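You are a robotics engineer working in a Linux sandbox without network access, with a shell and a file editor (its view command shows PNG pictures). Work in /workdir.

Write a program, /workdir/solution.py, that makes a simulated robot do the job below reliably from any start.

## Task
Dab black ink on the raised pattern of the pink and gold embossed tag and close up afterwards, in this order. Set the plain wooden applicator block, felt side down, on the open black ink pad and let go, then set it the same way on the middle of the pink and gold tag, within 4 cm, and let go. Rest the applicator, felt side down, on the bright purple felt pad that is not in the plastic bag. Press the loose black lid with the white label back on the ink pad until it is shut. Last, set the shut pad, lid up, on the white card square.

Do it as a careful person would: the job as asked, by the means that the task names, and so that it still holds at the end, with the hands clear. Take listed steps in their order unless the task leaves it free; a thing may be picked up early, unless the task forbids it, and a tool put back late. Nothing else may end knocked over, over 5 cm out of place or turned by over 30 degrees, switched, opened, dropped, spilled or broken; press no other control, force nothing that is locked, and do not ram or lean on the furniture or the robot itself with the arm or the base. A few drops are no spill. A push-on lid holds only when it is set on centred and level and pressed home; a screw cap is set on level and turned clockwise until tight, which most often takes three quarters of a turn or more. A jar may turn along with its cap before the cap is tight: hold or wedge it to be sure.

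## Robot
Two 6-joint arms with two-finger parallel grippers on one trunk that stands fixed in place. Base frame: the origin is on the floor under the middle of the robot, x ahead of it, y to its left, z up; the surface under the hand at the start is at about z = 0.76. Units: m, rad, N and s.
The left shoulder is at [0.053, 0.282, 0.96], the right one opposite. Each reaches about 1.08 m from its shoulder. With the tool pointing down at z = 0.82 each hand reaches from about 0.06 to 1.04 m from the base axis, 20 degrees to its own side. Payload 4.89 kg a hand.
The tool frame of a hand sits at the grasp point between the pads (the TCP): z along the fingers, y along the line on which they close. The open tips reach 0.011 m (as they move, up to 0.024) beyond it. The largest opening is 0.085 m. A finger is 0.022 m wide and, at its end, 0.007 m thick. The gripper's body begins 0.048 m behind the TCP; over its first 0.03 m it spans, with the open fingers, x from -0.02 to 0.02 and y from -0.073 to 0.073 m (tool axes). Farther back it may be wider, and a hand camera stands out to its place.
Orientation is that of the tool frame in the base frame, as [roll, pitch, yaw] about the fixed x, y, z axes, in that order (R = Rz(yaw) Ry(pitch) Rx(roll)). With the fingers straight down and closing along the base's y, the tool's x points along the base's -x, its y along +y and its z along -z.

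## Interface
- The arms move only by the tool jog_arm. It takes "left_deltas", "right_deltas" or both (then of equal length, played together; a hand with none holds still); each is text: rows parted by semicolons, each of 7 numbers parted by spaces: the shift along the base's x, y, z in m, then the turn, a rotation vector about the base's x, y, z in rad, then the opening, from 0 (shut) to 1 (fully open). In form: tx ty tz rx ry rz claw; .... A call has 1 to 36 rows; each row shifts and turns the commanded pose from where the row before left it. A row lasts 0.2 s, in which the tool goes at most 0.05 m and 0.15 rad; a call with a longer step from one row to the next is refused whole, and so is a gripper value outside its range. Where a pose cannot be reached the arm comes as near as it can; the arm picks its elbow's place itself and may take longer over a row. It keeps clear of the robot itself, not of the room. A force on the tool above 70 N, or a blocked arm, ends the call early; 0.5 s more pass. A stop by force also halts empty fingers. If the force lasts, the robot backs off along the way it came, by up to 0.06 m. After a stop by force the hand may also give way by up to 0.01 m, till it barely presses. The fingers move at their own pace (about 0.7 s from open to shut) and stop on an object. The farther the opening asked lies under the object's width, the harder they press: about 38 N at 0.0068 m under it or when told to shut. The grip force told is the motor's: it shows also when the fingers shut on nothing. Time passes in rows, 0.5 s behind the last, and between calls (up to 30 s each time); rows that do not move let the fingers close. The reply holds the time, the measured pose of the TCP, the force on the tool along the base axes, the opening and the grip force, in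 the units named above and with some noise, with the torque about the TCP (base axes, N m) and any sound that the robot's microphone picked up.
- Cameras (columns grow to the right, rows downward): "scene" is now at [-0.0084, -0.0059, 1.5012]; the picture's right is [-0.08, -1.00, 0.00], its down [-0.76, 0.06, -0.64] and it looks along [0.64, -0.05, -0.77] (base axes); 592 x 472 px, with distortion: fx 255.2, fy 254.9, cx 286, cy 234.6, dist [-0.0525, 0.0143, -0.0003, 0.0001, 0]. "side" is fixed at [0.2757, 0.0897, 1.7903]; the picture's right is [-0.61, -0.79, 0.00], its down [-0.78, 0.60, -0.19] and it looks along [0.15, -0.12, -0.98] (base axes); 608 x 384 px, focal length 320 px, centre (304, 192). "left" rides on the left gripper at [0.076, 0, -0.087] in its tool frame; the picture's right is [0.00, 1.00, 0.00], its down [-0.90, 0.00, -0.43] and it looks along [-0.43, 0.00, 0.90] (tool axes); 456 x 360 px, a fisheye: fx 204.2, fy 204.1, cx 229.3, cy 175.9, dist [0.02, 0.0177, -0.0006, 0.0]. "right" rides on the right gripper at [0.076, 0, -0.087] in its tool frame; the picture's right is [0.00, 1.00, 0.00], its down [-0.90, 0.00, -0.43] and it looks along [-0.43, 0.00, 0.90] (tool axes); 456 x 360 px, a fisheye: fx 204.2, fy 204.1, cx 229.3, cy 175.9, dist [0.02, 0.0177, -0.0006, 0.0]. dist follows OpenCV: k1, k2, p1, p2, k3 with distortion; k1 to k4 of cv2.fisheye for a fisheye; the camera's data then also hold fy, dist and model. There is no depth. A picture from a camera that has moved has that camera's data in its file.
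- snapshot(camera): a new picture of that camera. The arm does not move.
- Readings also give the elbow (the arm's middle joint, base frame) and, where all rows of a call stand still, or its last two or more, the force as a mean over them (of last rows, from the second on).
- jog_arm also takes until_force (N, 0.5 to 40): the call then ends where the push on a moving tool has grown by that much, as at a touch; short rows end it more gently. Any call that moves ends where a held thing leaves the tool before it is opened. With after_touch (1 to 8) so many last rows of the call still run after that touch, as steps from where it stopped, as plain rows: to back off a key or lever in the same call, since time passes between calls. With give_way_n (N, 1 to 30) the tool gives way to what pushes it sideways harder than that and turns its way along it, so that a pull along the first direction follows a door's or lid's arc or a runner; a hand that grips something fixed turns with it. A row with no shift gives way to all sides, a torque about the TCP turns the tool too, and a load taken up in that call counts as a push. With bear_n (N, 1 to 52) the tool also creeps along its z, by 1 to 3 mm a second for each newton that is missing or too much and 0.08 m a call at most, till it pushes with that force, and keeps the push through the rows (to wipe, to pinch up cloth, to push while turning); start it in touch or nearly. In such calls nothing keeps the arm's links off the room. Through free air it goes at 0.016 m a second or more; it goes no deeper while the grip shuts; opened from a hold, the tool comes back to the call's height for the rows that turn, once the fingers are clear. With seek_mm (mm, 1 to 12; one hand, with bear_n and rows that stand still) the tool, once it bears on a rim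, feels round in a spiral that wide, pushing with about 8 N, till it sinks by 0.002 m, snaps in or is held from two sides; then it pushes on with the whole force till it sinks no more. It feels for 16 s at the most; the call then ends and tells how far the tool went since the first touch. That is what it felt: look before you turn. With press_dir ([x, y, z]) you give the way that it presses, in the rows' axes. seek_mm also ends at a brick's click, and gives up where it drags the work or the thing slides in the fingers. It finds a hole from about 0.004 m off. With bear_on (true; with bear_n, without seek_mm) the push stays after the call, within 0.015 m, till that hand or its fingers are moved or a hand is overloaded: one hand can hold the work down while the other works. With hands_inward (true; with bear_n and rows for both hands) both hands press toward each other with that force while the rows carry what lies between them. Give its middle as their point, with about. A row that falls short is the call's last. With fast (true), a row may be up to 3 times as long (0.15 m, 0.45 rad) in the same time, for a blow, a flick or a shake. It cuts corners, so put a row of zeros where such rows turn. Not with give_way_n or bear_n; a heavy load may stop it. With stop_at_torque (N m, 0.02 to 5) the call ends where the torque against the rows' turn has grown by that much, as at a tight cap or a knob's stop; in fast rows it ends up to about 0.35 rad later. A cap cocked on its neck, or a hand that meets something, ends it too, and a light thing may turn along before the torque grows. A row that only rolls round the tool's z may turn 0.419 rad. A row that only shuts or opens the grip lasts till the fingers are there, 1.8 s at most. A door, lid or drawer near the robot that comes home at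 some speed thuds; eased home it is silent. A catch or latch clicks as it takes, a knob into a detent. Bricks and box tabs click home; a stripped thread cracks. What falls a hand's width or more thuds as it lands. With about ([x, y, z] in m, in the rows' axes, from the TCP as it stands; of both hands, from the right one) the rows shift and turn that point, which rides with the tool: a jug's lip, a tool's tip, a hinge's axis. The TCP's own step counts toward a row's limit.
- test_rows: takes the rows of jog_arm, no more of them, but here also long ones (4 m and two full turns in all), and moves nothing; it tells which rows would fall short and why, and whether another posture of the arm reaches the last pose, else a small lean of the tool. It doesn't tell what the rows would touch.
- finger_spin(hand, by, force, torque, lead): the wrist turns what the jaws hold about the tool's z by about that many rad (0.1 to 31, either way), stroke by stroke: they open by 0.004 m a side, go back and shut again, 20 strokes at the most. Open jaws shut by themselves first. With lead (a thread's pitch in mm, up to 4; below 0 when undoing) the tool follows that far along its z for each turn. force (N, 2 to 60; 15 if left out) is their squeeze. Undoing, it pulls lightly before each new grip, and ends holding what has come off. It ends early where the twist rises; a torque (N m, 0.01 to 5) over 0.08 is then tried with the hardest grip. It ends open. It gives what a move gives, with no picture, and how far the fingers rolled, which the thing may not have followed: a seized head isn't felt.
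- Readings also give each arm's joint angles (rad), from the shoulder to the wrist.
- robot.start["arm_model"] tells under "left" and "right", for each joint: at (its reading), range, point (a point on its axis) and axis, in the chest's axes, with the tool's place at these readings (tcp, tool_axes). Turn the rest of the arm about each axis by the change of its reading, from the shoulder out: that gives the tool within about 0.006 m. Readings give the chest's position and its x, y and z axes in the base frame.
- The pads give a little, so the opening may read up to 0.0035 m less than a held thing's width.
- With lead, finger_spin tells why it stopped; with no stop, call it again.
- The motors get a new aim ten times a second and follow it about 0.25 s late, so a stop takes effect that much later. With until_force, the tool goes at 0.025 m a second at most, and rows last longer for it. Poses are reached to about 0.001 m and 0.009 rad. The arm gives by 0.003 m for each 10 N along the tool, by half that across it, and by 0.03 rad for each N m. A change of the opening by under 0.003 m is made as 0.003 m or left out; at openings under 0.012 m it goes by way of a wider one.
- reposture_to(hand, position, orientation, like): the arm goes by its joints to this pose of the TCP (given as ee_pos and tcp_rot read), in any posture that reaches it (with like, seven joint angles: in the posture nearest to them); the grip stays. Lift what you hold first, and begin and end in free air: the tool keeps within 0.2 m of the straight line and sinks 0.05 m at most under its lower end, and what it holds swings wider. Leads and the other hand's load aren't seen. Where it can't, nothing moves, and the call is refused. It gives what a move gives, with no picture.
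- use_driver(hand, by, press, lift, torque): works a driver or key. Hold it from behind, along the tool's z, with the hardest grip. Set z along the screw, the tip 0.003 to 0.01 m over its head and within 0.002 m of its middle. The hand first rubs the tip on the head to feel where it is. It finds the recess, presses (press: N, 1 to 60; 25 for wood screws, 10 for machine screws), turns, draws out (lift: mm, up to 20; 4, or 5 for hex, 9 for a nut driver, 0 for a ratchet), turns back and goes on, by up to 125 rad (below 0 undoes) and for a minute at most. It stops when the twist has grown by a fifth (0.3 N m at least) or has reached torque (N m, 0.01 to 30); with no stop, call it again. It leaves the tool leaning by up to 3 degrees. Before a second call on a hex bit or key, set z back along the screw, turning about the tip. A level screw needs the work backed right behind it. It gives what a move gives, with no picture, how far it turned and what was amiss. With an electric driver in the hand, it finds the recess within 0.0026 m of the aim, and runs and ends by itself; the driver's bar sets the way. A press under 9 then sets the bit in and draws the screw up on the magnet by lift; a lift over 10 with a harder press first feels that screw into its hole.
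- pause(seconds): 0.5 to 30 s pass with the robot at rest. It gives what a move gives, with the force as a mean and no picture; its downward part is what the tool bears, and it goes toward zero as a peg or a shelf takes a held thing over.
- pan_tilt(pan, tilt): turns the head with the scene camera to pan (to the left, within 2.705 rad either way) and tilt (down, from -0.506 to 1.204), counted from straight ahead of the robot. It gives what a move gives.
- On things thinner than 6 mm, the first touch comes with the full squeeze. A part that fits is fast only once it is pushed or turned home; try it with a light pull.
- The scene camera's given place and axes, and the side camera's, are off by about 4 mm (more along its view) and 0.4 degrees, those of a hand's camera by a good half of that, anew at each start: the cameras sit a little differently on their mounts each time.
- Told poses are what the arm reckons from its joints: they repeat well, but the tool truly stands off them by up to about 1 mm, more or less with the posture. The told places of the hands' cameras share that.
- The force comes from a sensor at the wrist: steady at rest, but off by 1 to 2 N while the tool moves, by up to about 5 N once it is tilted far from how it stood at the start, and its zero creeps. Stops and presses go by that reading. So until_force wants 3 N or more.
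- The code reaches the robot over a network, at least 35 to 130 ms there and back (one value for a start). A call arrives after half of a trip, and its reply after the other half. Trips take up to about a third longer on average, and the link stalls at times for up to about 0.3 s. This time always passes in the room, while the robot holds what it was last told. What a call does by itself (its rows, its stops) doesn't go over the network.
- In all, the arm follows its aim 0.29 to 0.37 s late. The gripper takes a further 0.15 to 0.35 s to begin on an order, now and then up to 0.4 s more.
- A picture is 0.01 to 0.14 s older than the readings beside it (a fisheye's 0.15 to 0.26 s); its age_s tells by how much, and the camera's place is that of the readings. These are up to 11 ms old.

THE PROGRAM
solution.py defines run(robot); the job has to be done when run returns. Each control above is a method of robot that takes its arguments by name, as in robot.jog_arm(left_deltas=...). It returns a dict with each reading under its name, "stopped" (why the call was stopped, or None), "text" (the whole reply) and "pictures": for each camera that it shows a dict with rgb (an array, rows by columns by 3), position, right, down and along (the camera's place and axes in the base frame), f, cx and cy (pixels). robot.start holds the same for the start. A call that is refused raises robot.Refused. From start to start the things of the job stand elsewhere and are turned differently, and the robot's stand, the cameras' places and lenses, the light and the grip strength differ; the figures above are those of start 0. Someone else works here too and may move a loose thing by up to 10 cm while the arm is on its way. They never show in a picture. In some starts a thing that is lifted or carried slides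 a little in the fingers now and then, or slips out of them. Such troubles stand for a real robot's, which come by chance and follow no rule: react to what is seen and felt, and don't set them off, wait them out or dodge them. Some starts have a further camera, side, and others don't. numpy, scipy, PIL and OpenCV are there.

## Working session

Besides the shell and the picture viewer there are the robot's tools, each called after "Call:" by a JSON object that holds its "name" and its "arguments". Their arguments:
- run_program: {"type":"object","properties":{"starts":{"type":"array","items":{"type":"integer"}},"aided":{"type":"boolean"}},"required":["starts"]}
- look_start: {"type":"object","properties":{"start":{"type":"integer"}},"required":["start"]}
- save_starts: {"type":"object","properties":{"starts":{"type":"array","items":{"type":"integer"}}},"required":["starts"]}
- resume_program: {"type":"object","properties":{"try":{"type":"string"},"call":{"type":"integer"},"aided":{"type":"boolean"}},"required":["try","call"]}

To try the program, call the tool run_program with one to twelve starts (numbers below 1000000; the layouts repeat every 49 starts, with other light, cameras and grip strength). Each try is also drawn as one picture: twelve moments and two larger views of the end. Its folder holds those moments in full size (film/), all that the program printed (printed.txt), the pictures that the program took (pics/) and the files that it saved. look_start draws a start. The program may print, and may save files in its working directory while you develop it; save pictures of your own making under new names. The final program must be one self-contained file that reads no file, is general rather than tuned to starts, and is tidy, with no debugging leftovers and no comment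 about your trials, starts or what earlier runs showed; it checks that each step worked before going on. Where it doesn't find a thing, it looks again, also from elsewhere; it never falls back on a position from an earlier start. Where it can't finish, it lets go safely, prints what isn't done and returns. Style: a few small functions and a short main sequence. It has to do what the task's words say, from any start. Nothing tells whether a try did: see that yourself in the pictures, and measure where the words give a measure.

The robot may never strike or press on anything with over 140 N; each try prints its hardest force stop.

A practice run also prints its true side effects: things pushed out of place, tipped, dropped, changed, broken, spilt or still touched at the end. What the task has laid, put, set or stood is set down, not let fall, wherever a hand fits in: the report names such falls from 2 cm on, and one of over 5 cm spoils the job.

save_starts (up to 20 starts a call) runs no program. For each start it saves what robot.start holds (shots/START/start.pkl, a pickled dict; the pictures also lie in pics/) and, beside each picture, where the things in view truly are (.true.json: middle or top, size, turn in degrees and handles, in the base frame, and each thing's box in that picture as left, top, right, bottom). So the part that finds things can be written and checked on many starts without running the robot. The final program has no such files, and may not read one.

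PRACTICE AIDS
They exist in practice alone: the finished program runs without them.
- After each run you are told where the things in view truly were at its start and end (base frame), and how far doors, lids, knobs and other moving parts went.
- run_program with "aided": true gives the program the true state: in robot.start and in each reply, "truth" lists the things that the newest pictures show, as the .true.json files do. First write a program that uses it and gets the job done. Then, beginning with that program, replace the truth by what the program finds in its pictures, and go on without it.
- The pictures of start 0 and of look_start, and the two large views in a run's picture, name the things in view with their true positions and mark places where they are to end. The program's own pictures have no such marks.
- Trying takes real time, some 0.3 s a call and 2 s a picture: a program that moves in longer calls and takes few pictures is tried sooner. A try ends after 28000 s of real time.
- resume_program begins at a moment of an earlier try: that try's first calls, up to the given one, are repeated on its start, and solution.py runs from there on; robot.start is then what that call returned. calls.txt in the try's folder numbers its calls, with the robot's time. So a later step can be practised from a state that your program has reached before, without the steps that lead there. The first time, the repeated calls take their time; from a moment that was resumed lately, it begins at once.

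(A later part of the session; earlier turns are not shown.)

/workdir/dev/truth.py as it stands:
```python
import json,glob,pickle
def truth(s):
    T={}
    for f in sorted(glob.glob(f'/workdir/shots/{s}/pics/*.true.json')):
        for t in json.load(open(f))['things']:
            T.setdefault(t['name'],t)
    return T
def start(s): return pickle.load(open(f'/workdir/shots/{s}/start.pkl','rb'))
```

View /workdir/dev/h.png

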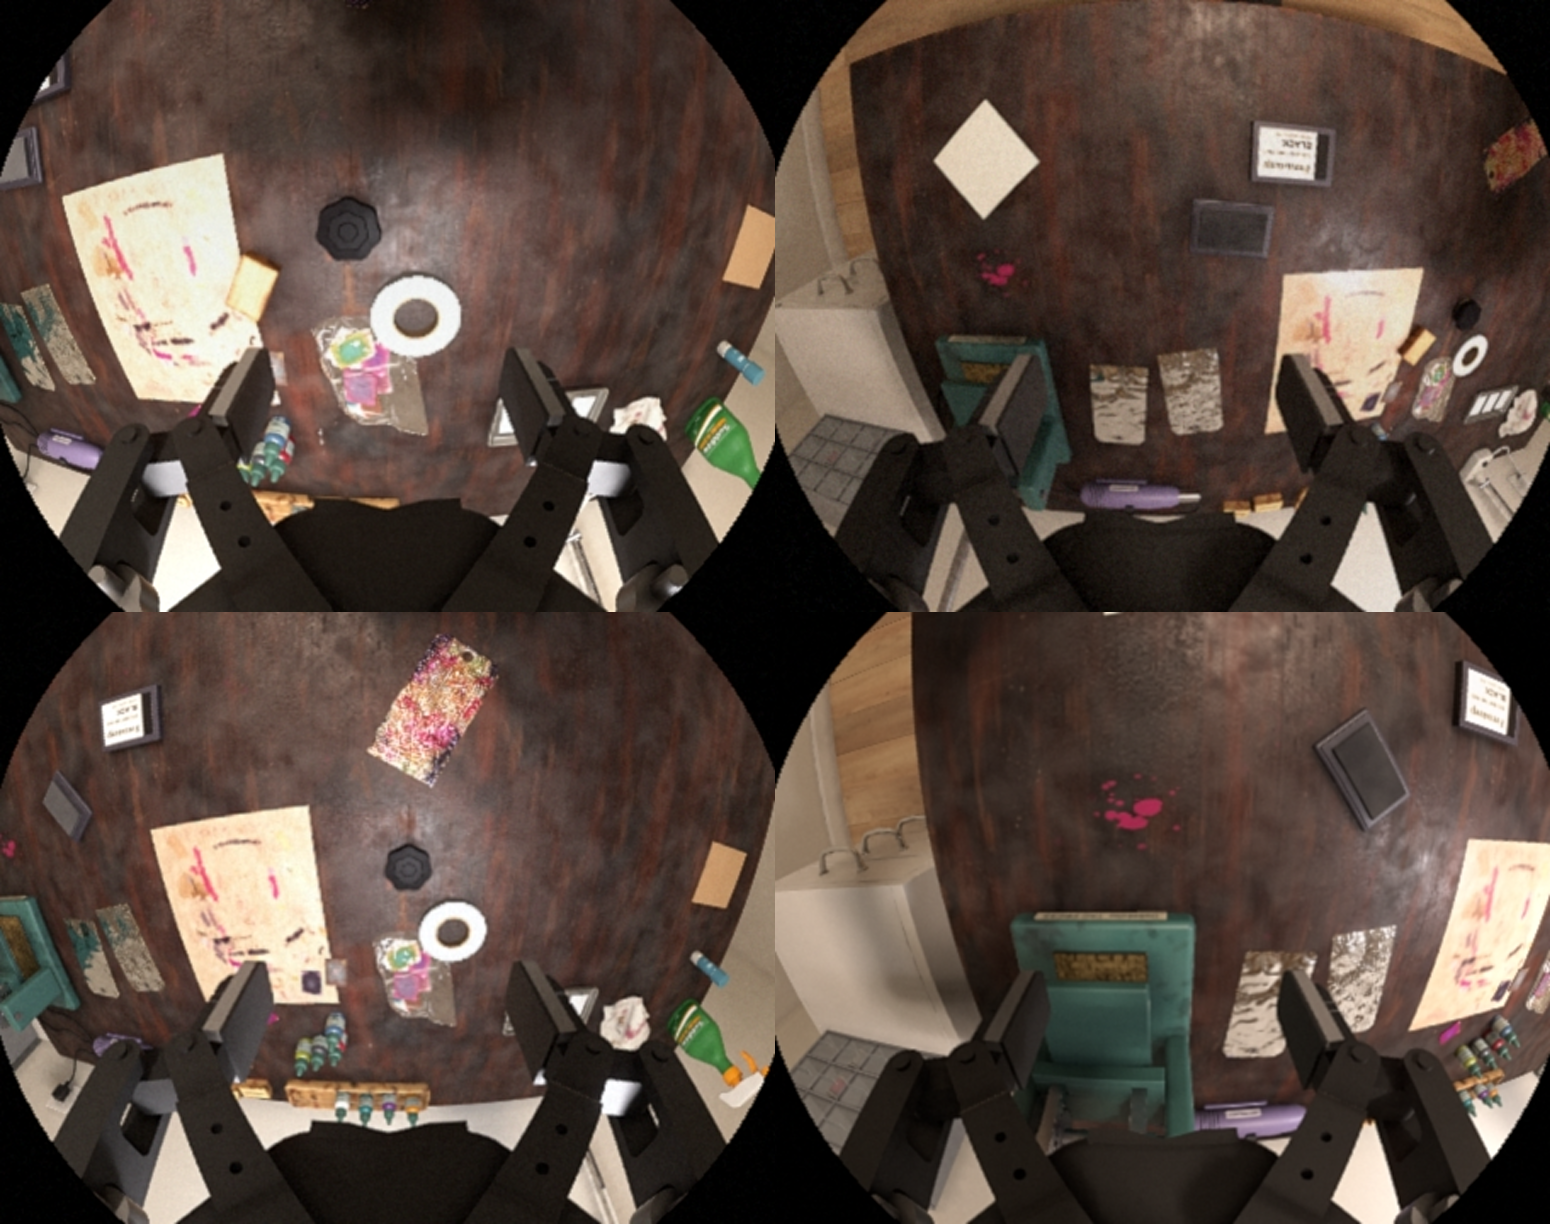

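```bash
cd /workdir/dev; cat > cam.py <<'E'
import numpy as np, cv2
def project(p, pts):
    d=np.asarray(pts,float)-p['position']
    x,y,z=d@np.asarray(p['right']),d@np.asarray(p['down']),d@np.asarray(p['along'])
    k=p.get('dist'); fy=p.get('fy',p['f'])
    if p.get('model')=='fisheye':
        r=np.hypot(x,y)+1e-12; t=np.arctan2(r,z); t2=t*t
        s=t*(1+t2*(k[0]+t2*(k[1]+t2*(k[2]+t2*k[3]))))/r
        u,v=x*s,y*s
    else:
        z=np.maximum(z,1e-3); u,v=x/z,y/z
        if k is not None:
            r2=u*u+v*v; g=1+r2*(k[0]+r2*(k[1]+r2*k[4]))
            u,v=u*g+2*k[2]*u*v+k[3]*(r2+2*u*u), v*g+k[2]*(r2+2*v*v)+2*k[3]*u*v
    return np.stack([p['f']*u+p['cx'],fy*v+p['cy']],-1)
def ortho(p,c,half,res,z):
    hx,hy=(half,half) if np.isscalar(half) else half
    xs=c[0]+hx-np.arange(int(2*hx/res))*res; ys=c[1]+hy-np.arange(int(2*hy/res))*res
    X,Y=np.meshgrid(xs,ys,indexing='ij')
    uv=project(p,np.stack([X,Y,np.full_like(X,z)],-1)).astype(np.float32)
    return cv2.remap(p['rgb'],uv[...,0],uv[...,1],cv2.INTER_CUBIC)
def sheet(ims,n):
    ims=list(ims)
    while len(ims)%n: ims.append(np.zeros_like(ims[0]))
    return np.vstack([np.hstack(ims[i:i+n]) for i in range(0,len(ims),n)])
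def save(f,im): cv2.imwrite(f,np.ascontiguousarray(im[...,::-1]))
E
python3 -c "
from truth import *; from cam import *
ims=[]
for s in range(49):
    d=start(s);T=truth(s)
    im=ortho(d['pictures']['scene'],T['wooden ink applicator']['centre'],0.11,0.001,0.775).copy()
    cv2.putText(im,str(s),(5,20),0,0.6,(0,255,0),2); ims.append(im)
save('a.png',sheet(ims,7))
for s in range(49):
    d=start(s); print(s,[(c,p['rgb'].shape[:2],p['f']) for c,p in d['pictures'].items() if c!='right'], d['pictures']['scene']['position'], d['chest position']) if s<14 else 0
"
```

```text
0 [('scene', (472, 592), 255.2), ('left', (360, 456), 204.2), ('side', (384, 608), 319.5)] [-0.0084 -0.0059  1.5012] [0.0001, -0.0001, 0.96]
1 [('scene', (472, 592), 330.9), ('left', (360, 456), 204.2), ('side', (384, 608), 404.7)] [-0.0147  0.0022  1.4928] [0.0001, -0.0001, 0.96]
2 [('scene', (472, 592), 260.7), ('left', (360, 456), 204.2), ('side', (384, 608), 331.4)] [-0.0149 -0.0171  1.495 ] [0.0, -0.0001, 0.9602]
3 [('scene', (472, 592), 264.1), ('left', (360, 456), 204.2), ('side', (384, 608), 270.0)] [-0.0037  0.0041  1.5084] [-0.0, -0.0, 0.96]
4 [('scene', (472, 592), 247.4), ('left', (360, 456), 204.2), ('side', (384, 608), 373.7)] [-0.0106  0.0069  1.4983] [0.0001, -0.0002, 0.9599]
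5 [('scene', (472, 592), 298.5), ('left', (360, 456), 204.2), ('side', (384, 608), 409.8)] [-0.0084  0.0027  1.5009] [-0.0001, 0.0, 0.9601]
6 [('scene', (472, 592), 246.8), ('left', (360, 456), 204.2), ('side', (384, 608), 330.4)] [-1.130e-02  2.000e-04  1.497e+00] [0.0002, -0.0, 0.96]
7 [('scene', (472, 592), 282.9), ('left', (360, 456), 204.2), ('side', (384, 608), 400.6)] [-0.0174  0.0042  1.4901] [-0.0, 0.0002, 0.9602]
8 [('scene', (472, 592), 244.3), ('left', (360, 456), 204.2), ('side', (384, 608), 417.9)] [-0.0072 -0.0045  1.5029] [0.0001, 0.0, 0.9599]
9 [('scene', (472, 592), 274.1), ('left', (360, 456), 204.2), ('side', (384, 608), 293.1)] [-0.0162  0.0234  1.4955] [0.0001, -0.0001, 0.9599]
10 [('scene', (472, 592), 270.5), ('left', (360, 456), 204.2), ('side', (384, 608), 270.3)] [-0.0111 -0.0093  1.4978] [-0.0001, 0.0, 0.96]
11 [('scene', (472, 592), 283.5), ('left', (360, 456), 204.2), ('side', (384, 608), 314.8)] [-0.0125  0.0257  1.5013] [-0.0001, 0.0, 0.9599]
12 [('scene', (472, 592), 269.4), ('left', (360, 456), 204.2), ('side', (384, 608), 355.0)] [-0.0094  0.0026  1.4995] [-0.0002, -0.0, 0.9599]
13 [('scene', (472, 592), 278.7), ('left', (360, 456), 204.2), ('side', (384, 608), 390.9)] [-0.0068 -0.008   1.5038] [-0.0, 0.0001, 0.9599]
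```

View /workdir/dev/a.png

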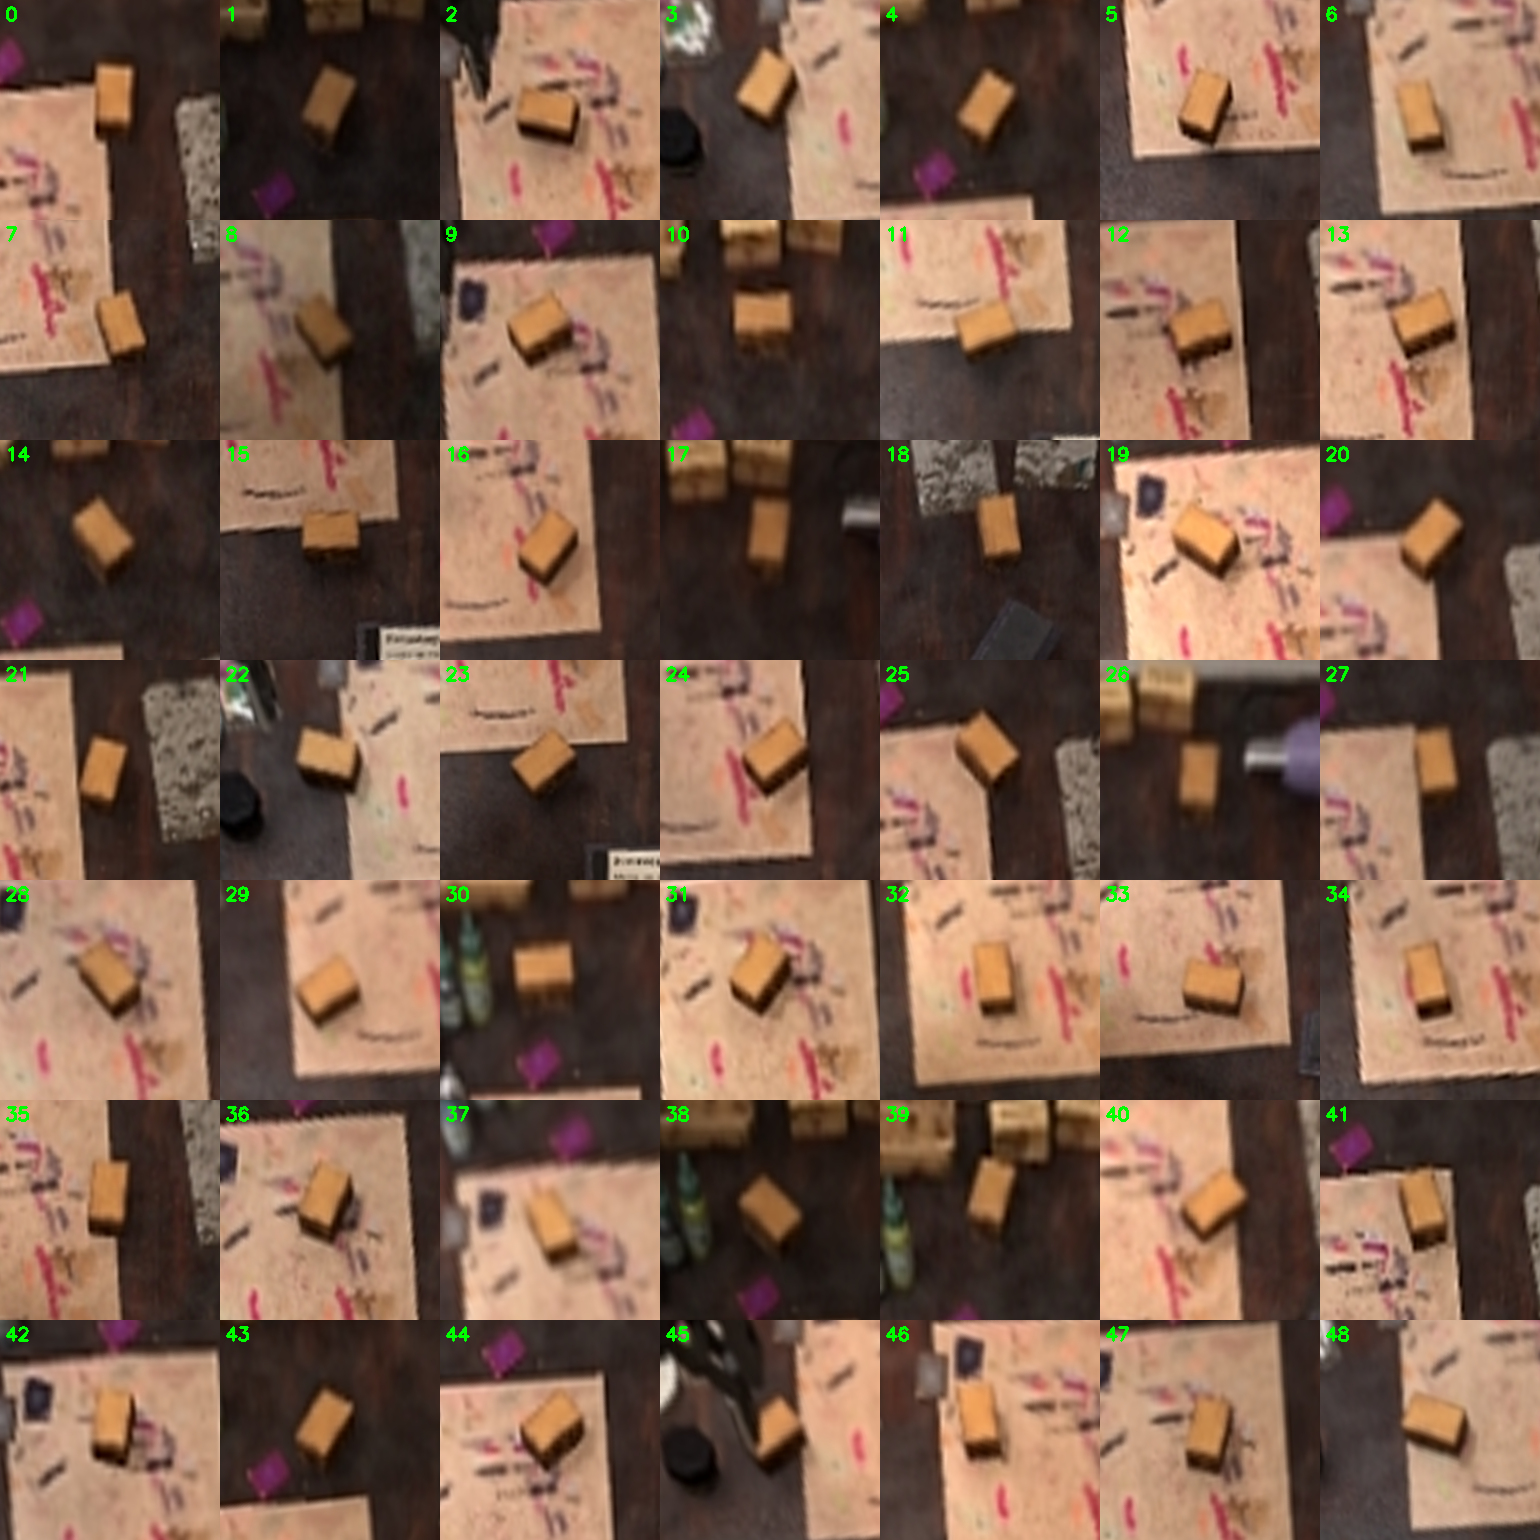

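```bash
cd /workdir/dev; cat > kin.py <<'E'
import numpy as np
from scipy.spatial.transform import Rotation as Rot
def fk(m,q):
    R=np.eye(3);t=np.zeros(3);ax=[];pt=[]
    for a,p,q0,qi in zip(m['axis'],m['point'],m['at'],q):
        a=np.array(a);p=np.array(p)
        ax.append(R@a);pt.append(R@p+t)
        if a.any():
            Ri=Rot.from_rotvec(a/np.linalg.norm(a)*(qi-q0)).as_matrix()
            t=t+R@(p-Ri@p);R=R@Ri
    off=np.array([0,0,0.96])
    return R@m['tcp']+t+off,R@np.array(m['tool_axes']).T,np.array(ax),np.array(pt)+off
def ik(m,p,R,q=None):
    q=np.array(m['at'] if q is None else q,float);lo,hi=np.array(m['range']).T
    for i in range(60):
        p1,R1,ax,pt=fk(m,q)
        e=np.r_[p-p1,0.3*Rot.from_matrix(R@R1.T).as_rotvec()]
        if np.linalg.norm(e)<2e-4: return q,True
        J=np.c_[np.cross(ax,p1-pt),0.3*ax].T
        dq=J.T@np.linalg.solve(J@J.T+1e-4*np.eye(6),e)
        q=np.clip(q+dq*min(1,0.4/np.abs(dq).max()),lo,hi)
    return q,False
def tool(yaw,tilt=0):
    return Rot.from_euler('z',yaw).as_matrix()@Rot.from_euler('y',-tilt).as_matrix()@np.diag([-1.,1,-1])
E
python3 -c "
from truth import *; from kin import *
for s in range(49):
    d=start(s);T=truth(s);a=T['wooden ink applicator']
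    out=[]
    for h in ('left','right'):
      m=d['arm_model'][h]
      for k in range(4):
        yaw=(a['yaw']+90*k+180)%360-180
        if abs(yaw)>100: continue
        for t in range(0,70,5):
            q,ok=ik(m,np.array(a['centre'])+[0,0,.005],tool(np.radians(yaw),np.radians(t)))
            if ok and q[3]>0.25: out.append((h[0],'WL'[k%2],yaw,t));break
    m=d['arm_model']['left']
    for t in range(0,70,5):
        q,ok=ik(m,np.array(T['purple felt pad']['centre'])+[0,0,.02],tool(-0.3,np.radians(t)))
        if ok and q[3]>0.25: break
    print(s,a['centre'][:2],out,'felt',T['purple felt pad']['centre'][:2],t)
"
```

```text
0 [0.812, 0.012] [('l', 'L', -92.0, 0), ('l', 'W', -2.0, 0), ('l', 'L', 88.0, 0), ('r', 'L', -92.0, 0), ('r', 'W', -2.0, 0), ('r', 'L', 88.0, 0)] felt [0.866, 0.124] 0
1 [0.937, 0.068] [('l', 'W', -24.0, 10), ('r', 'L', 66.0, 30)] felt [0.866, 0.124] 0
2 [0.702, 0.139] [('l', 'W', 78.0, 0), ('l', 'L', -12.0, 0), ('r', 'W', 78.0, 0), ('r', 'L', -12.0, 0)] felt [0.866, 0.124] 0
3 [0.722, 0.247] [('l', 'W', -29.0, 0), ('l', 'L', 61.0, 0), ('r', 'W', -29.0, 25), ('r', 'L', 61.0, 10)] felt [0.916, 0.124] 0
4 [0.912, 0.069] [('l', 'W', -32.0, 5), ('l', 'L', 58.0, 5), ('r', 'L', 58.0, 20)] felt [0.866, 0.124] 0
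5 [0.69, 0.15] [('l', 'W', -21.0, 0), ('l', 'L', 69.0, 0), ('r', 'W', -21.0, 0), ('r', 'L', 69.0, 0)] felt [0.966, 0.124] 10
6 [0.637, 0.183] [('l', 'L', -78.0, 0), ('l', 'W', 12.0, 0), ('r', 'L', -78.0, 0), ('r', 'W', 12.0, 0)] felt [0.866, 0.124] 0
7 [0.638, 0.003] [('l', 'L', -72.0, 0), ('l', 'W', 18.0, 0), ('r', 'L', -72.0, 0), ('r', 'W', 18.0, 0)] felt [0.916, 0.124] 0
8 [0.724, 0.075] [('l', 'L', -55.0, 0), ('l', 'W', 35.0, 0), ('r', 'L', -55.0, 0), ('r', 'W', 35.0, 0)] felt [0.916, 0.174] 0
9 [0.801, 0.137] [('l', 'W', -56.0, 0), ('l', 'L', 34.0, 0), ('r', 'L', 34.0, 5)] felt [0.916, 0.124] 0
10 [1.008, 0.052] [('l', 'L', 2.0, 30)] felt [0.916, 0.124] 0
11 [0.602, 0.141] [('l', 'W', -70.0, 0), ('l', 'L', 20.0, 0), ('r', 'W', -70.0, 0), ('r', 'L', 20.0, 0)] felt [0.916, 0.174] 0
12 [0.712, 0.058] [('l', 'W', -71.0, 0), ('l', 'L', 19.0, 0), ('r', 'W', -71.0, 0), ('r', 'L', 19.0, 0)] felt [0.866, 0.124] 0
13 [0.744, 0.057] [('l', 'W', -67.0, 0), ('l', 'L', 23.0, 0), ('r', 'W', -67.0, 0), ('r', 'L', 23.0, 0)] felt [0.916, 0.124] 0
14 [0.93, 0.041] [('l', 'L', -52.0, 10), ('l', 'W', 38.0, 20), ('r', 'W', 38.0, 20)] felt [0.866, 0.124] 0
15 [0.635, 0.073] [('l', 'W', -89.0, 0), ('l', 'L', 1.0, 0), ('l', 'W', 91.0, 0), ('r', 'W', -89.0, 0), ('r', 'L', 1.0, 0), ('r', 'W', 91.0, 0)] felt [0.966, 0.124] 10
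16 [0.686, 0.058] [('l', 'W', -37.0, 0), ('l', 'L', 53.0, 0), ('r', 'W', -37.0, 0), ('r', 'L', 53.0, 0)] felt [0.916, 0.124] 0
17 [0.976, -0.056] [('l', 'W', -6.0, 40), ('r', 'W', -6.0, 20), ('r', 'L', 84.0, 50)] felt [0.866, 0.074] 0
18 [0.641, -0.096] [('l', 'L', -83.0, 0), ('l', 'W', 7.0, 0), ('l', 'L', 97.0, 0), ('r', 'L', -83.0, 0), ('r', 'W', 7.0, 0), ('r', 'L', 97.0, 0)] felt [0.866, 0.174] 0
19 [0.785, 0.2] [('l', 'W', 55.0, 0), ('l', 'L', -35.0, 0), ('r', 'W', 55.0, 10)] felt [0.916, 0.174] 0
20 [0.87, 0.023] [('l', 'W', -42.0, 0), ('l', 'L', 48.0, 0), ('r', 'W', -42.0, 5), ('r', 'L', 48.0, 5)] felt [0.916, 0.124] 0
21 [0.772, -0.009] [('l', 'W', -16.0, 0), ('l', 'L', 74.0, 0), ('r', 'W', -16.0, 0), ('r', 'L', 74.0, 0)] felt [0.916, 0.124] 0
22 [0.766, 0.245] [('l', 'L', -13.0, 0), ('l', 'W', 77.0, 0), ('r', 'L', -13.0, 30), ('r', 'W', 77.0, 20)] felt [0.966, 0.124] 10
23 [0.579, 0.088] [('l', 'W', -49.0, 0), ('l', 'L', 41.0, 0), ('r', 'W', -49.0, 0), ('r', 'L', 41.0, 0)] felt [0.916, 0.124] 0
24 [0.747, 0.042] [('l', 'W', -51.0, 0), ('l', 'L', 39.0, 0), ('r', 'W', -51.0, 0), ('r', 'L', 39.0, 0)] felt [0.966, 0.124] 10
25 [0.85, 0.018] [('l', 'W', 42.0, 0), ('l', 'L', -48.0, 0), ('r', 'W', 42.0, 0), ('r', 'L', -48.0, 0)] felt [0.916, 0.124] 0
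26 [1.023, -0.032] [('r', 'W', -4.0, 45)] felt [0.916, 0.124] 0
27 [0.835, -0.047] [('l', 'W', 9.0, 0), ('l', 'L', 99.0, 0), ('l', 'L', -81.0, 0), ('r', 'W', 9.0, 0), ('r', 'L', 99.0, 0), ('r', 'L', -81.0, 0)] felt [0.916, 0.074] 5
28 [0.761, 0.106] [('l', 'W', 40.0, 0), ('l', 'L', -50.0, 0), ('r', 'W', 40.0, 0), ('r', 'L', -50.0, 0)] felt [0.916, 0.124] 0
29 [0.674, 0.142] [('l', 'W', -56.0, 0), ('l', 'L', 34.0, 0), ('r', 'W', -56.0, 0), ('r', 'L', 34.0, 0)] felt [0.916, 0.074] 5
30 [0.986, 0.068] [('l', 'L', 6.0, 25), ('r', 'L', 6.0, 50)] felt [0.916, 0.074] 5
31 [0.77, 0.178] [('l', 'W', -35.0, 0), ('l', 'L', 55.0, 0), ('r', 'W', -35.0, 10), ('r', 'L', 55.0, 5)] felt [0.916, 0.174] 0
32 [0.693, 0.194] [('l', 'W', 6.0, 0), ('l', 'L', 96.0, 0), ('l', 'L', -84.0, 0), ('r', 'W', 6.0, 0), ('r', 'L', 96.0, 0), ('r', 'L', -84.0, 0)] felt [0.916, 0.174] 0
33 [0.611, 0.132] [('l', 'L', -11.0, 0), ('l', 'W', 79.0, 0), ('r', 'L', -11.0, 0), ('r', 'W', 79.0, 0)] felt [0.866, 0.174] 0
34 [0.691, 0.156] [('l', 'W', 13.0, 0), ('l', 'L', -77.0, 0), ('r', 'W', 13.0, 0), ('r', 'L', -77.0, 0)] felt [0.916, 0.124] 0
35 [0.751, 0.02] [('l', 'L', -95.0, 0), ('l', 'W', -5.0, 0), ('l', 'L', 85.0, 0), ('r', 'L', -95.0, 0), ('r', 'W', -5.0, 0), ('r', 'L', 85.0, 0)] felt [0.916, 0.124] 0
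36 [0.789, 0.101] [('l', 'W', -23.0, 0), ('l', 'L', 67.0, 0), ('r', 'W', -23.0, 0), ('r', 'L', 67.0, 0)] felt [0.916, 0.124] 0
37 [0.861, 0.192] [('l', 'W', 24.0, 0), ('l', 'L', -66.0, 0), ('r', 'W', 24.0, 25)] felt [0.966, 0.174] 5
38 [0.933, 0.11] [('l', 'W', 45.0, 5), ('l', 'L', -45.0, 5), ('r', 'W', 45.0, 30)] felt [0.866, 0.124] 0
39 [1.028, 0.043] [('l', 'W', -15.0, 35)] felt [0.916, 0.074] 5
40 [0.697, -0.014] [('l', 'W', -52.0, 0), ('l', 'L', 38.0, 0), ('r', 'W', -52.0, 0), ('r', 'L', 38.0, 0)] felt [0.866, 0.074] 0
41 [0.84, 0.003] [('l', 'W', 15.0, 0), ('l', 'L', -75.0, 0), ('r', 'W', 15.0, 0), ('r', 'L', -75.0, 0)] felt [0.916, 0.074] 5
42 [0.803, 0.129] [('l', 'L', -99.0, 0), ('l', 'W', -9.0, 0), ('l', 'L', 81.0, 0), ('r', 'W', -9.0, 5), ('r', 'L', 81.0, 5)] felt [0.916, 0.124] 0
43 [0.943, 0.066] [('l', 'W', -31.0, 10), ('r', 'L', 59.0, 30)] felt [0.916, 0.124] 0
44 [0.824, 0.074] [('l', 'W', -48.0, 0), ('l', 'L', 42.0, 0), ('r', 'W', -48.0, 0), ('r', 'L', 42.0, 0)] felt [0.916, 0.124] 0
45 [0.744, 0.307] [('l', 'W', -51.0, 0), ('l', 'L', 39.0, 0), ('r', 'L', 39.0, 25)] felt [0.966, 0.174] 5
46 [0.766, 0.145] [('l', 'L', -83.0, 0), ('l', 'W', 7.0, 0), ('l', 'L', 97.0, 0), ('r', 'L', -83.0, 0), ('r', 'W', 7.0, 0), ('r', 'L', 97.0, 0)] felt [0.916, 0.074] 5
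47 [0.814, 0.044] [('l', 'W', -13.0, 0), ('l', 'L', 77.0, 0), ('r', 'W', -13.0, 0), ('r', 'L', 77.0, 0)] felt [0.966, 0.074] 15
48 [0.693, 0.198] [('l', 'W', 73.0, 0), ('l', 'L', -17.0, 0), ('r', 'W', 73.0, 0), ('r', 'L', -17.0, 0)] felt [0.916, 0.124] 0
```

```bash
cd /workdir; cat > dev/base.py <<'E'
import numpy as np, cv2, pickle
from scipy.spatial.transform import Rotation as Rot
def tool(yaw,tilt=0):
    return Rot.from_euler('z',yaw).as_matrix()@Rot.from_euler('y',-tilt).as_matrix()@np.diag([-1.,1,-1])
class B:
    def __init__(s,robot):
        s.r=robot; s.last=robot.start; s.claw={'left':1.,'right':1.}; s.T={}; s.note(robot.start); s.pics=[]
    def note(s,o):
        for t in o.get('truth',[]) or []:
            s.T[t['name']]=t
        if 'left_ee_pos' in o: s.last=o
        return o
    def pose(s,h): return np.array(s.last[h+'_ee_pos']),Rot.from_euler('xyz',s.last[h+'_tcp_rot']).as_matrix()
    def jog(s,h,rows,**k):
        txt=';'.join(' '.join('%.5f'%v for v in r) for r in rows)
        o=s.note(s.r.jog_arm(**{h+'_deltas':txt},**k))
        print(h,len(rows),k,'->',o['t'],o[h+'_ee_pos'],o[h+'_tcp_rot'],o[h+'_wrist_force'],o[h+'_moment'],o[h+'_gripper_width'],o[h+'_gripper_force'],o['stopped'],list(o.get('pictures',{})))
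        return o
    def go(s,h,p,R=None,claw=None,step=0.04,**k):
        p0,R0=s.pose(h)
        if claw is not None: s.claw[h]=claw
        d=np.array(p)-p0; w=np.zeros(3) if R is None else Rot.from_matrix(R@R0.T).as_rotvec()
        n=max(1,int(np.ceil(max(np.linalg.norm(d)/step,np.linalg.norm(w)/0.14))))
        return s.jog(h,[[*(d/n),*(w/n),s.claw[h]]]*n,**k)
    def grip(s,h,c):
        s.claw[h]=c; return s.jog(h,[[0]*6+[c]])
    def snap(s,c,tag=''):
        o=s.note(s.r.snapshot(camera=c)); s.pics.append((tag,c,o['pictures'][c],{k:v for k,v in s.last.items() if k not in('pictures','truth')},dict(s.T))); return o
    def dump(s): pickle.dump(s.pics,open('pics.pkl','wb'))
E
cat dev/base.py > solution.py; cat >> solution.py <<'E'
def run(robot):
    b=B(robot)
    print(robot.start['truth'] if not isinstance(robot.start['truth'],list) else [t['name'] for t in robot.start['truth']])
    pad=b.T['black ink pad']; lid=b.T['ink pad lid']
    py=np.radians((pad['yaw']+90)%180-90)
    c=np.array(pad['centre'])
    o=b.go('right',[c[0],c[1],0.90],tool(py)); print(o['text'])
    o=b.snap('right','pad'); print(o['text'], list(o))
    b.go('right',[c[0],c[1],0.83],tool(py)); b.snap('right','pad')
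    b.go('right',[c[0],c[1],0.79],tool(py)); b.snap('right','pad')
    b.go('right',[c[0],c[1],0.86],tool(py))
    c=np.array(lid['centre'])
    b.go('right',[c[0],c[1],0.86],tool(np.pi/2)); b.snap('right','lid')
    b.go('right',[c[0],c[1],0.79],tool(np.pi/2)); b.snap('right','lid')
    b.grip('right',0)if 0 else 0
    b.go('right',[c[0],c[1],0.86],tool(np.pi/2))
    b.go('right',[.5,-.25,1.0],tool(0))
    a=b.T['wooden ink applicator']; c=np.array(a['centre'])
    b.go('left',[c[0],c[1],0.88],tool(0)); b.snap('left','app')
    b.go('left',[c[0],c[1],0.82],tool(0)); b.snap('left','app')
    b.go('left',[0.86,0.12,0.88],tool(0,0.3)); b.snap('left','felt')
    b.go('left',[0.4,0.25,0.88],tool(0)); b.snap('left','tag')
    b.go('left',[0.4,0.35,0.88],tool(0)); b.grip('left',0); b.snap('left','shut')
    print(b.go('left',[0.4,0.35,0.75],tool(0),step=0.005,until_force=4)['text'])
    b.go('left',[0.4,0.35,0.88],tool(0))
    print(robot.test_rows(left_deltas='0.7 -0.3 0 0 0 0 1')['text'])
    b.dump()
E
```

```text
(no output)
```

Call:
{"name": "run_program", "arguments": {"starts": [2], "aided": true}}

```text
start 2: the program ran to its end; ended at 32 s after 27 calls; force stops 0; side effects: none; picture: runs/004_start2/film.png
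truly, at the start (base frame, m): wooden ink applicator middle [0.702, 0.139, 0.773], turned 78.0 degrees; black ink pad middle [0.613, -0.16, 0.768], turned -141.0 degrees; inked embossed tag middle [0.31, 0.179, 0.761], turned -153.0 degrees; purple felt pad middle [0.866, 0.124, 0.761], its own corners [[0.841, 0.131, 0.761], [0.866, 0.103, 0.761], [0.886, 0.113, 0.761], [0.868, 0.147, 0.761]], 100% lying open; white mount board square middle [0.447, -0.208, 0.761], turned -172.0 degrees; press lever middle [0.818, -0.385, 0.997], turned to -0.0 degrees (shut 0.0, open 80.0); upper die middle [0.762, -0.385, 0.848], slid to -0.0 (shut 0.0, open 0.038); fluted lid middle [0.621, 0.339, 0.78], turned -120.0 degrees; embossing powder jar middle [0.621, 0.339, 0.771], turned -120.0 degrees; embossing press middle [0.77, -0.385, 0.837], turned -90.0 degrees; stained craft sheet middle [0.698, 0.125, 0.761], its own corners [[0.552, 0.226, 0.76], [0.566, 0.006, 0.76], [0.844, 0.024, 0.76], [0.83, 0.244, 0.76]], 100% lying open; ink pad lid middle [0.42, 0.0, 0.766], turned -90.0 degrees; smooth foil tag middle [0.78, -0.211, 0.761], turned -94.0 degrees; green felt pad middle [0.744, 0.335, 0.77], its own corners [[0.723, 0.345, 0.766], [0.739, 0.313, 0.771], [0.764, 0.323, 0.774], [0.751, 0.357, 0.77]], 100% lying open; speckled grey felt pad middle [0.776, 0.245, 0.762], its own corners [[0.753, 0.261, 0.761], [0.754, 0.232, 0.762], [0.798, 0.23, 0.762], [0.798, 0.258, 0.761]], 100% lying open; clean felt pad middle [0.745, 0.327, 0.763], its own corners [[0.735, 0.348, 0.762], [0.721, 0.326, 0.764], [0.755, 0.307, 0.765], [0.77, 0.328, 0.762]], 100% lying open
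truly, at the end (base frame, m): wooden ink applicator middle [0.702, 0.139, 0.773], turned 78.0 degrees; black ink pad middle [0.613, -0.16, 0.768], turned -141.0 degrees; inked embossed tag middle [0.31, 0.179, 0.761], turned -153.0 degrees; purple felt pad middle [0.866, 0.124, 0.761], its own corners [[0.841, 0.131, 0.761], [0.866, 0.103, 0.761], [0.886, 0.113, 0.761], [0.868, 0.147, 0.761]], 100% lying open; white mount board square middle [0.447, -0.208, 0.761], turned -172.0 degrees; fluted lid middle [0.621, 0.339, 0.78], turned -120.0 degrees; embossing powder jar middle [0.621, 0.339, 0.771], turned -120.0 degrees; foil tape roll middle [0.706, 0.397, 0.768], turned -90.0 degrees; upper die middle [0.762, -0.385, 0.848], slid to -0.0 (shut 0.0, open 0.038); press lever middle [0.818, -0.385, 0.997], turned to -0.0 degrees (shut 0.0, open 80.0); ink pad lid middle [0.42, 0.0, 0.766], turned -90.0 degrees; green felt pad middle [0.744, 0.335, 0.77], its own corners [[0.723, 0.345, 0.766], [0.739, 0.313, 0.771], [0.764, 0.323, 0.774], [0.751, 0.357, 0.77]], 100% lying open; clean felt pad middle [0.745, 0.327, 0.763], its own corners [[0.735, 0.348, 0.762], [0.721, 0.326, 0.764], [0.755, 0.307, 0.765], [0.77, 0.328, 0.762]], 100% lying open; embossing press middle [0.77, -0.385, 0.837], turned -90.0 degrees; smooth foil tag middle [0.78, -0.211, 0.761], turned -94.0 degrees; clean felt pad middle [0.752, 0.329, 0.767], its own corners [[0.742, 0.343, 0.764], [0.739, 0.314, 0.766], [0.762, 0.314, 0.769], [0.767, 0.344, 0.769]], 100% lying open
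truly, parts that move: press lever turns from 0 (shut) to 80 (open) degrees: -0 at the start, -0 to -0 on the way, -0 at the end; upper die slides from 0 (shut) to 38 (open) mm: -0 at the start, -0 to -0 on the way, -0 at the end
0.8604] [-3.136, -0.005, -1.578] [0.3, 0.4, -0.1] [-0.06, 0.05, 0.0] 0.0853 0.2 None []
right 12 {} -> 13.7 [0.4993, -0.2507, 0.9992] [3.136, 0.007, -3.14] [-0.1, 0.8, 0.3] [-0.12, 0.0, 0.0] 0.0853 0.1 None []
left 6 {} -> 15.6 [0.7022, 0.1382, 0.8798] [3.14, -0.003, 3.142] [-0.5, -0.5, 0.5] [0.06, -0.08, -0.01] 0.0853 0.0 None []
left 2 {} -> 16.9 [0.7018, 0.1397, 0.8205] [-3.142, 0.002, 3.142] [0.3, -0.5, 0.1] [0.05, 0.05, 0.0] 0.0853 0.1 None []
left 5 {} -> 18.8 [0.8592, 0.1205, 0.8794] [-3.142, 0.297, -3.141] [-0.2, 0.3, -0.2] [-0.05, -0.04, -0.03] 0.0853 0.0 None []
left 12 {} -> 22.1 [0.3999, 0.2497, 0.8808] [3.142, 0.007, -3.142] [0.6, -0.2, -0.6] [0.03, 0.07, 0.0] 0.0853 0.1 None []
left 3 {} -> 23.6 [0.4001, 0.3497, 0.8801] [-3.136, -0.005, 3.14] [-0.1, -0.8, 0.0] [0.11, -0.02, -0.01] 0.0853 0.1 None []
left 1 {} -> 25.5 [0.4002, 0.3495, 0.88] [-3.14, -0.005, 3.14] [0.0, -1.0, -0.1] [0.14, -0.02, -0.01] 0.0 26.5 None []
left 27 {'until_force': 4} -> 30.7 [0.3998, 0.3501, 0.7838] [-3.14, -0.005, 3.14] [1.0, -0.7, 0.4] [0.04, 0.06, 0.0] 0.0 27.1 stopped in row 22 (left hand): the force on the tool changed by as much as was asked; the commanded pose now lies on the row's line, as far along as the tool got []
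t: 30.7
left_ee_pos: [0.3998, 0.3501, 0.7838]
left_tcp_rot: [-3.14, -0.005, 3.14]
left_wrist_force: [1.0, -0.7, 0.4]
left_moment: [0.04, 0.06, 0.0]
left_gripper_width: 0.0
left_gripper_force: 27.1
left_joint angles: [-0.194, 0.131, 0.0, 2.574, 2.698, 1.571, -0.195]
left_elbow: [0.1152, 0.4239, 1.3809]
right_ee_pos: [0.4994, -0.2506, 0.9991]
right_tcp_rot: [3.138, 0.007, -3.138]
right_wrist_force: [-0.2, 0.7, 0.0]
right_moment: [-0.09, -0.03, 0.0]
right_gripper_width: 0.0853
right_gripper_force: 0.1
right_joint angles: [0.079, -0.035, 0.0, 1.983, 1.953, 1.567, 0.075]
right_elbow: [0.0449, -0.414, 1.3851]
left joints allow a turn about the tool's z of: [2.793, -3.142]
chest position: [0.0001, -0.0001, 0.9602]
chest axes: [[1.0, 0.0, -0.0001], [0.0, 1.0, 0.0], [0.0001, 0.0, 1.0]]
head pan, tilt: [-0.236, 0.955]
stopped in row 22 (left hand): the force on the tool changed by as much as was asked; the commanded pose now lies on the row's line, as far along as the tool got
left 3 {} -> 32.1 [0.4003, 0.3498, 0.8796] [-3.14, 0.005, 3.139] [0.3, -0.5, -0.8] [0.05, 0.05, 0.0] 0.0 26.5 None []
left hand would fall short: row 1 (row 1: joint 3 at its end (1 is at the shoulder); short by 0.192 m and 0.0 rad; no clear posture reaches the last pose from here)
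```

```bash
cd /workdir; ls -R runs/004_start2 | head -60; cat runs/004_start2/printed.txt | head -80; cat runs/004_start2/calls.txt | head -10; cd dev; python3 -c "
from cam import *; import pickle
P=pickle.load(open('../runs/004_start2/pics.pkl','rb'))
ims=[cv2.resize(p[2]['rgb'],None,fx=1.7,fy=1.7,interpolation=cv2.INTER_CUBIC) for p in P]
save('a.png',sheet(ims[:4],2)); save('b.png',sheet(ims[4:],2))
"
```

```text
runs/004_start2:
calls.txt
film
film.png
pics
pics.pkl
printed.txt
solution.py

runs/004_start2/film:
00_0s.png
01_6s.png
02_6s.png
03_14s.png
04_14s.png
05_19s.png
06_19s.png
07_26s.png
08_26s.png
09_31s.png
10_31s.png
11_32s.png

runs/004_start2/pics:
000_left.json
000_left.png
000_right.json
000_right.png
000_scene.json
000_scene.png
000_side.json
000_side.png
002_right.json
002_right.png
004_right.json
004_right.png
006_right.json
006_right.png
010_right.json
010_right.png
012_right.json
012_right.png
017_left.json
017_left.png
019_left.json
019_left.png
022_left.json
022_left.png
024_left.json
024_left.png
028_left.json
028_left.png
['wooden ink applicator', 'black ink pad', 'inked embossed tag', 'purple felt pad', 'white mount board square', 'press lever', 'upper die', 'fluted lid', 'embossing powder jar', 'embossing press', 'stained craft sheet', 'ink pad lid', 'smooth foil tag', 'green felt pad', 'speckled grey felt pad', 'clean felt pad']
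right 6 {} -> 1.9 [0.6123, -0.1598, 0.8998] [-3.138, -0.003, -2.46] [0.1, 0.6, 1.1] [-0.06, 0.02, 0.0] 0.0853 0.1 None []
t: 1.9
left_ee_pos: [0.5266, 0.1915, 0.9814]
left_tcp_rot: [-3.142, 0.0, -3.142]
left_wrist_force: [-0.1, -0.1, 0.0]
left_moment: [0.02, 0.0, 0.0]
left_gripper_width: 0.0853
left_gripper_force: 0.0
left_joint angles: [0.195, 0.103, 0.0, 1.885, 1.988, 1.571, 0.194]
left_elbow: [0.1019, 0.405, 1.3831]
right_ee_pos: [0.6123, -0.1598, 0.8998]
right_tcp_rot: [-3.138, -0.003, -2.46]
right_wrist_force: [0.1, 0.6, 1.1]
right_moment: [-0.06, 0.02, 0.0]
right_gripper_width: 0.0853
right_gripper_force: 0.1
right_joint angles: [0.22, 0.4, 0.0, 1.737, 2.135, 1.574, -0.461]
right_elbow: [0.2199, -0.3768, 1.3522]
right joints allow a turn about the tool's z of: [3.491, -2.443]
chest position: [-0.0001, -0.0001, 0.9602]
chest axes: [[1.0, 0.0, 0.0001], [0.0, 1.0, 0.0], [-0.0001, 0.0, 1.0]]
head pan, tilt: [-0.236, 0.955]
taken ['stopped', 'text', 'taken', 'truth', 'pictures']
right 2 {} -> 3.2 [0.6134, -0.1598, 0.83] [3.137, 0.002, -2.463] [0.2, 0.3, 1.3] [-0.03, 0.01, 0.0] 0.0853 0.0 None []
right 2 {} -> 4.5 [0.613, -0.16, 0.7901] [-3.141, -0.004, -2.461] [0.1, 0.3, 0.8] [-0.05, 0.01, 0.0] 0.0853 0.0 None []
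right 2 {} -> 5.8 [0.6129, -0.1602, 0.8595] [-3.138, 0.0, -2.463] [0.2, 0.7, -0.2] [-0.09, 0.04, 0.0] 0.0853 0.1 None []
right 7 {} -> 8.0 [0.4196, 0.0005, 0.8606] [3.14, 0.002, -1.566] [0.0, 0.2, -0.2] [-0.01, 0.01, 0.01] 0.0853 0.0 None []
right 2 {} -> 9.2 [0.4197, -0.0007, 0.7903] [3.138, 0.005, -1.569] [0.1, 0.3, 0.6] [-0.03, 0.02, 0.0] 0.0853 0.0 None []
right 2 {} -> 10.5 [0.4202, 0.0002, 0.8604] [-3.136, -0.005, -1.578] [0.3, 0.4, -0.1] [-0.06, 0.05, 0.0] 0.0853 0.2 None []
right 12 {} -> 13.7 [0.4993, -0.2507, 0.9992] [3.136, 0.007, -3.14] [-0.1, 0.8, 0.3] [-0.12, 0.0, 0.0] 0.0853 0.1 None []
left 6 {} -> 15.6 [0.7022, 0.1382, 0.8798] [3.14, -0.003, 3.142] [-0.5, -0.5, 0.5] [0.06, -0.08, -0.01] 0.0853 0.0 None []
left 2 {} -> 16.9 [0.7018, 0.1397, 0.8205] [-3.142, 0.002, 3.142] [0.3, -0.5, 0.1] [0.05, 0.05, 0.0] 0.0853 0.1 None []
left 5 {} -> 18.8 [0.8592, 0.1205, 0.8794] [-3.142, 0.297, -3.141] [-0.2, 0.3, -0.2] [-0.05, -0.04, -0.03] 0.0853 0.0 None []
left 12 {} -> 22.1 [0.3999, 0.2497, 0.8808] [3.142, 0.007, -3.142] [0.6, -0.2, -0.6] [0.03, 0.07, 0.0] 0.0853 0.1 None []
left 3 {} -> 23.6 [0.4001, 0.3497, 0.8801] [-3.136, -0.005, 3.14] [-0.1, -0.8, 0.0] [0.11, -0.02, -0.01] 0.0853 0.1 None []
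left 1 {} -> 25.5 [0.4002, 0.3495, 0.88] [-3.14, -0.005, 3.14] [0.0, -1.0, -0.1] [0.14, -0.02, -0.01] 0.0 26.5 None []
left 27 {'until_force': 4} -> 30.7 [0.3998, 0.3501, 0.7838] [-3.14, -0.005, 3.14] [1.0, -0.7, 0.4] [0.04, 0.06, 0.0] 0.0 27.1 stopped in row 22 (left hand): the force on the tool changed by as much as was asked; the commanded pose now lies on the row's line, as far along as the tool got []
t: 30.7
left_ee_pos: [0.3998, 0.3501, 0.7838]
left_tcp_rot: [-3.14, -0.005, 3.14]
left_wrist_force: [1.0, -0.7, 0.4]
left_moment: [0.04, 0.06, 0.0]
left_gripper_width: 0.0
left_gripper_force: 27.1
left_joint angles: [-0.194, 0.131, 0.0, 2.574, 2.698, 1.571, -0.195]
left_elbow: [0.1152, 0.4239, 1.3809]
right_ee_pos: [0.4994, -0.2506, 0.9991]
right_tcp_rot: [3.138, 0.007, -3.138]
right_wrist_force: [-0.2, 0.7, 0.0]
right_moment: [-0.09, -0.03, 0.0]
right_gripper_width: 0.0853
right_gripper_force: 0.1
right_joint angles: [0.079, -0.035, 0.0, 1.983, 1.953, 1.567, 0.075]
right_elbow: [0.0449, -0.414, 1.3851]
left joints allow a turn about the tool's z of: [2.793, -3.142]
chest position: [0.0001, -0.0001, 0.9602]
chest axes: [[1.0, 0.0, -0.0001], [0.0, 1.0, 0.0], [0.0001, 0.0, 1.0]]
head pan, tilt: [-0.236, 0.955]
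stopped in row 22 (left hand): the force on the tool changed by as much as was asked; the commanded pose now lies on the row's line, as far along as the tool got
left 3 {} -> 32.1 [0.4003, 0.3498, 0.8796] [-3.14, 0.005, 3.139] [0.3, -0.5, -0.8] [0.05, 0.05, 0.0] 0.0 26.5 None []
left hand would fall short: row 1 (row 1: joint 3 at its end (1 is at the shoulder); short by 0.192 m and 0.0 rad; no clear posture reaches the last pose from here)
1 1.9 s jog_arm
2 2.1 s snapshot
3 3.2 s jog_arm
4 3.4 s snapshot
5 4.5 s jog_arm
6 4.7 s snapshot
7 5.8 s jog_arm
8 8.0 s jog_arm
9 8.1 s snapshot
10 9.2 s jog_arm
```

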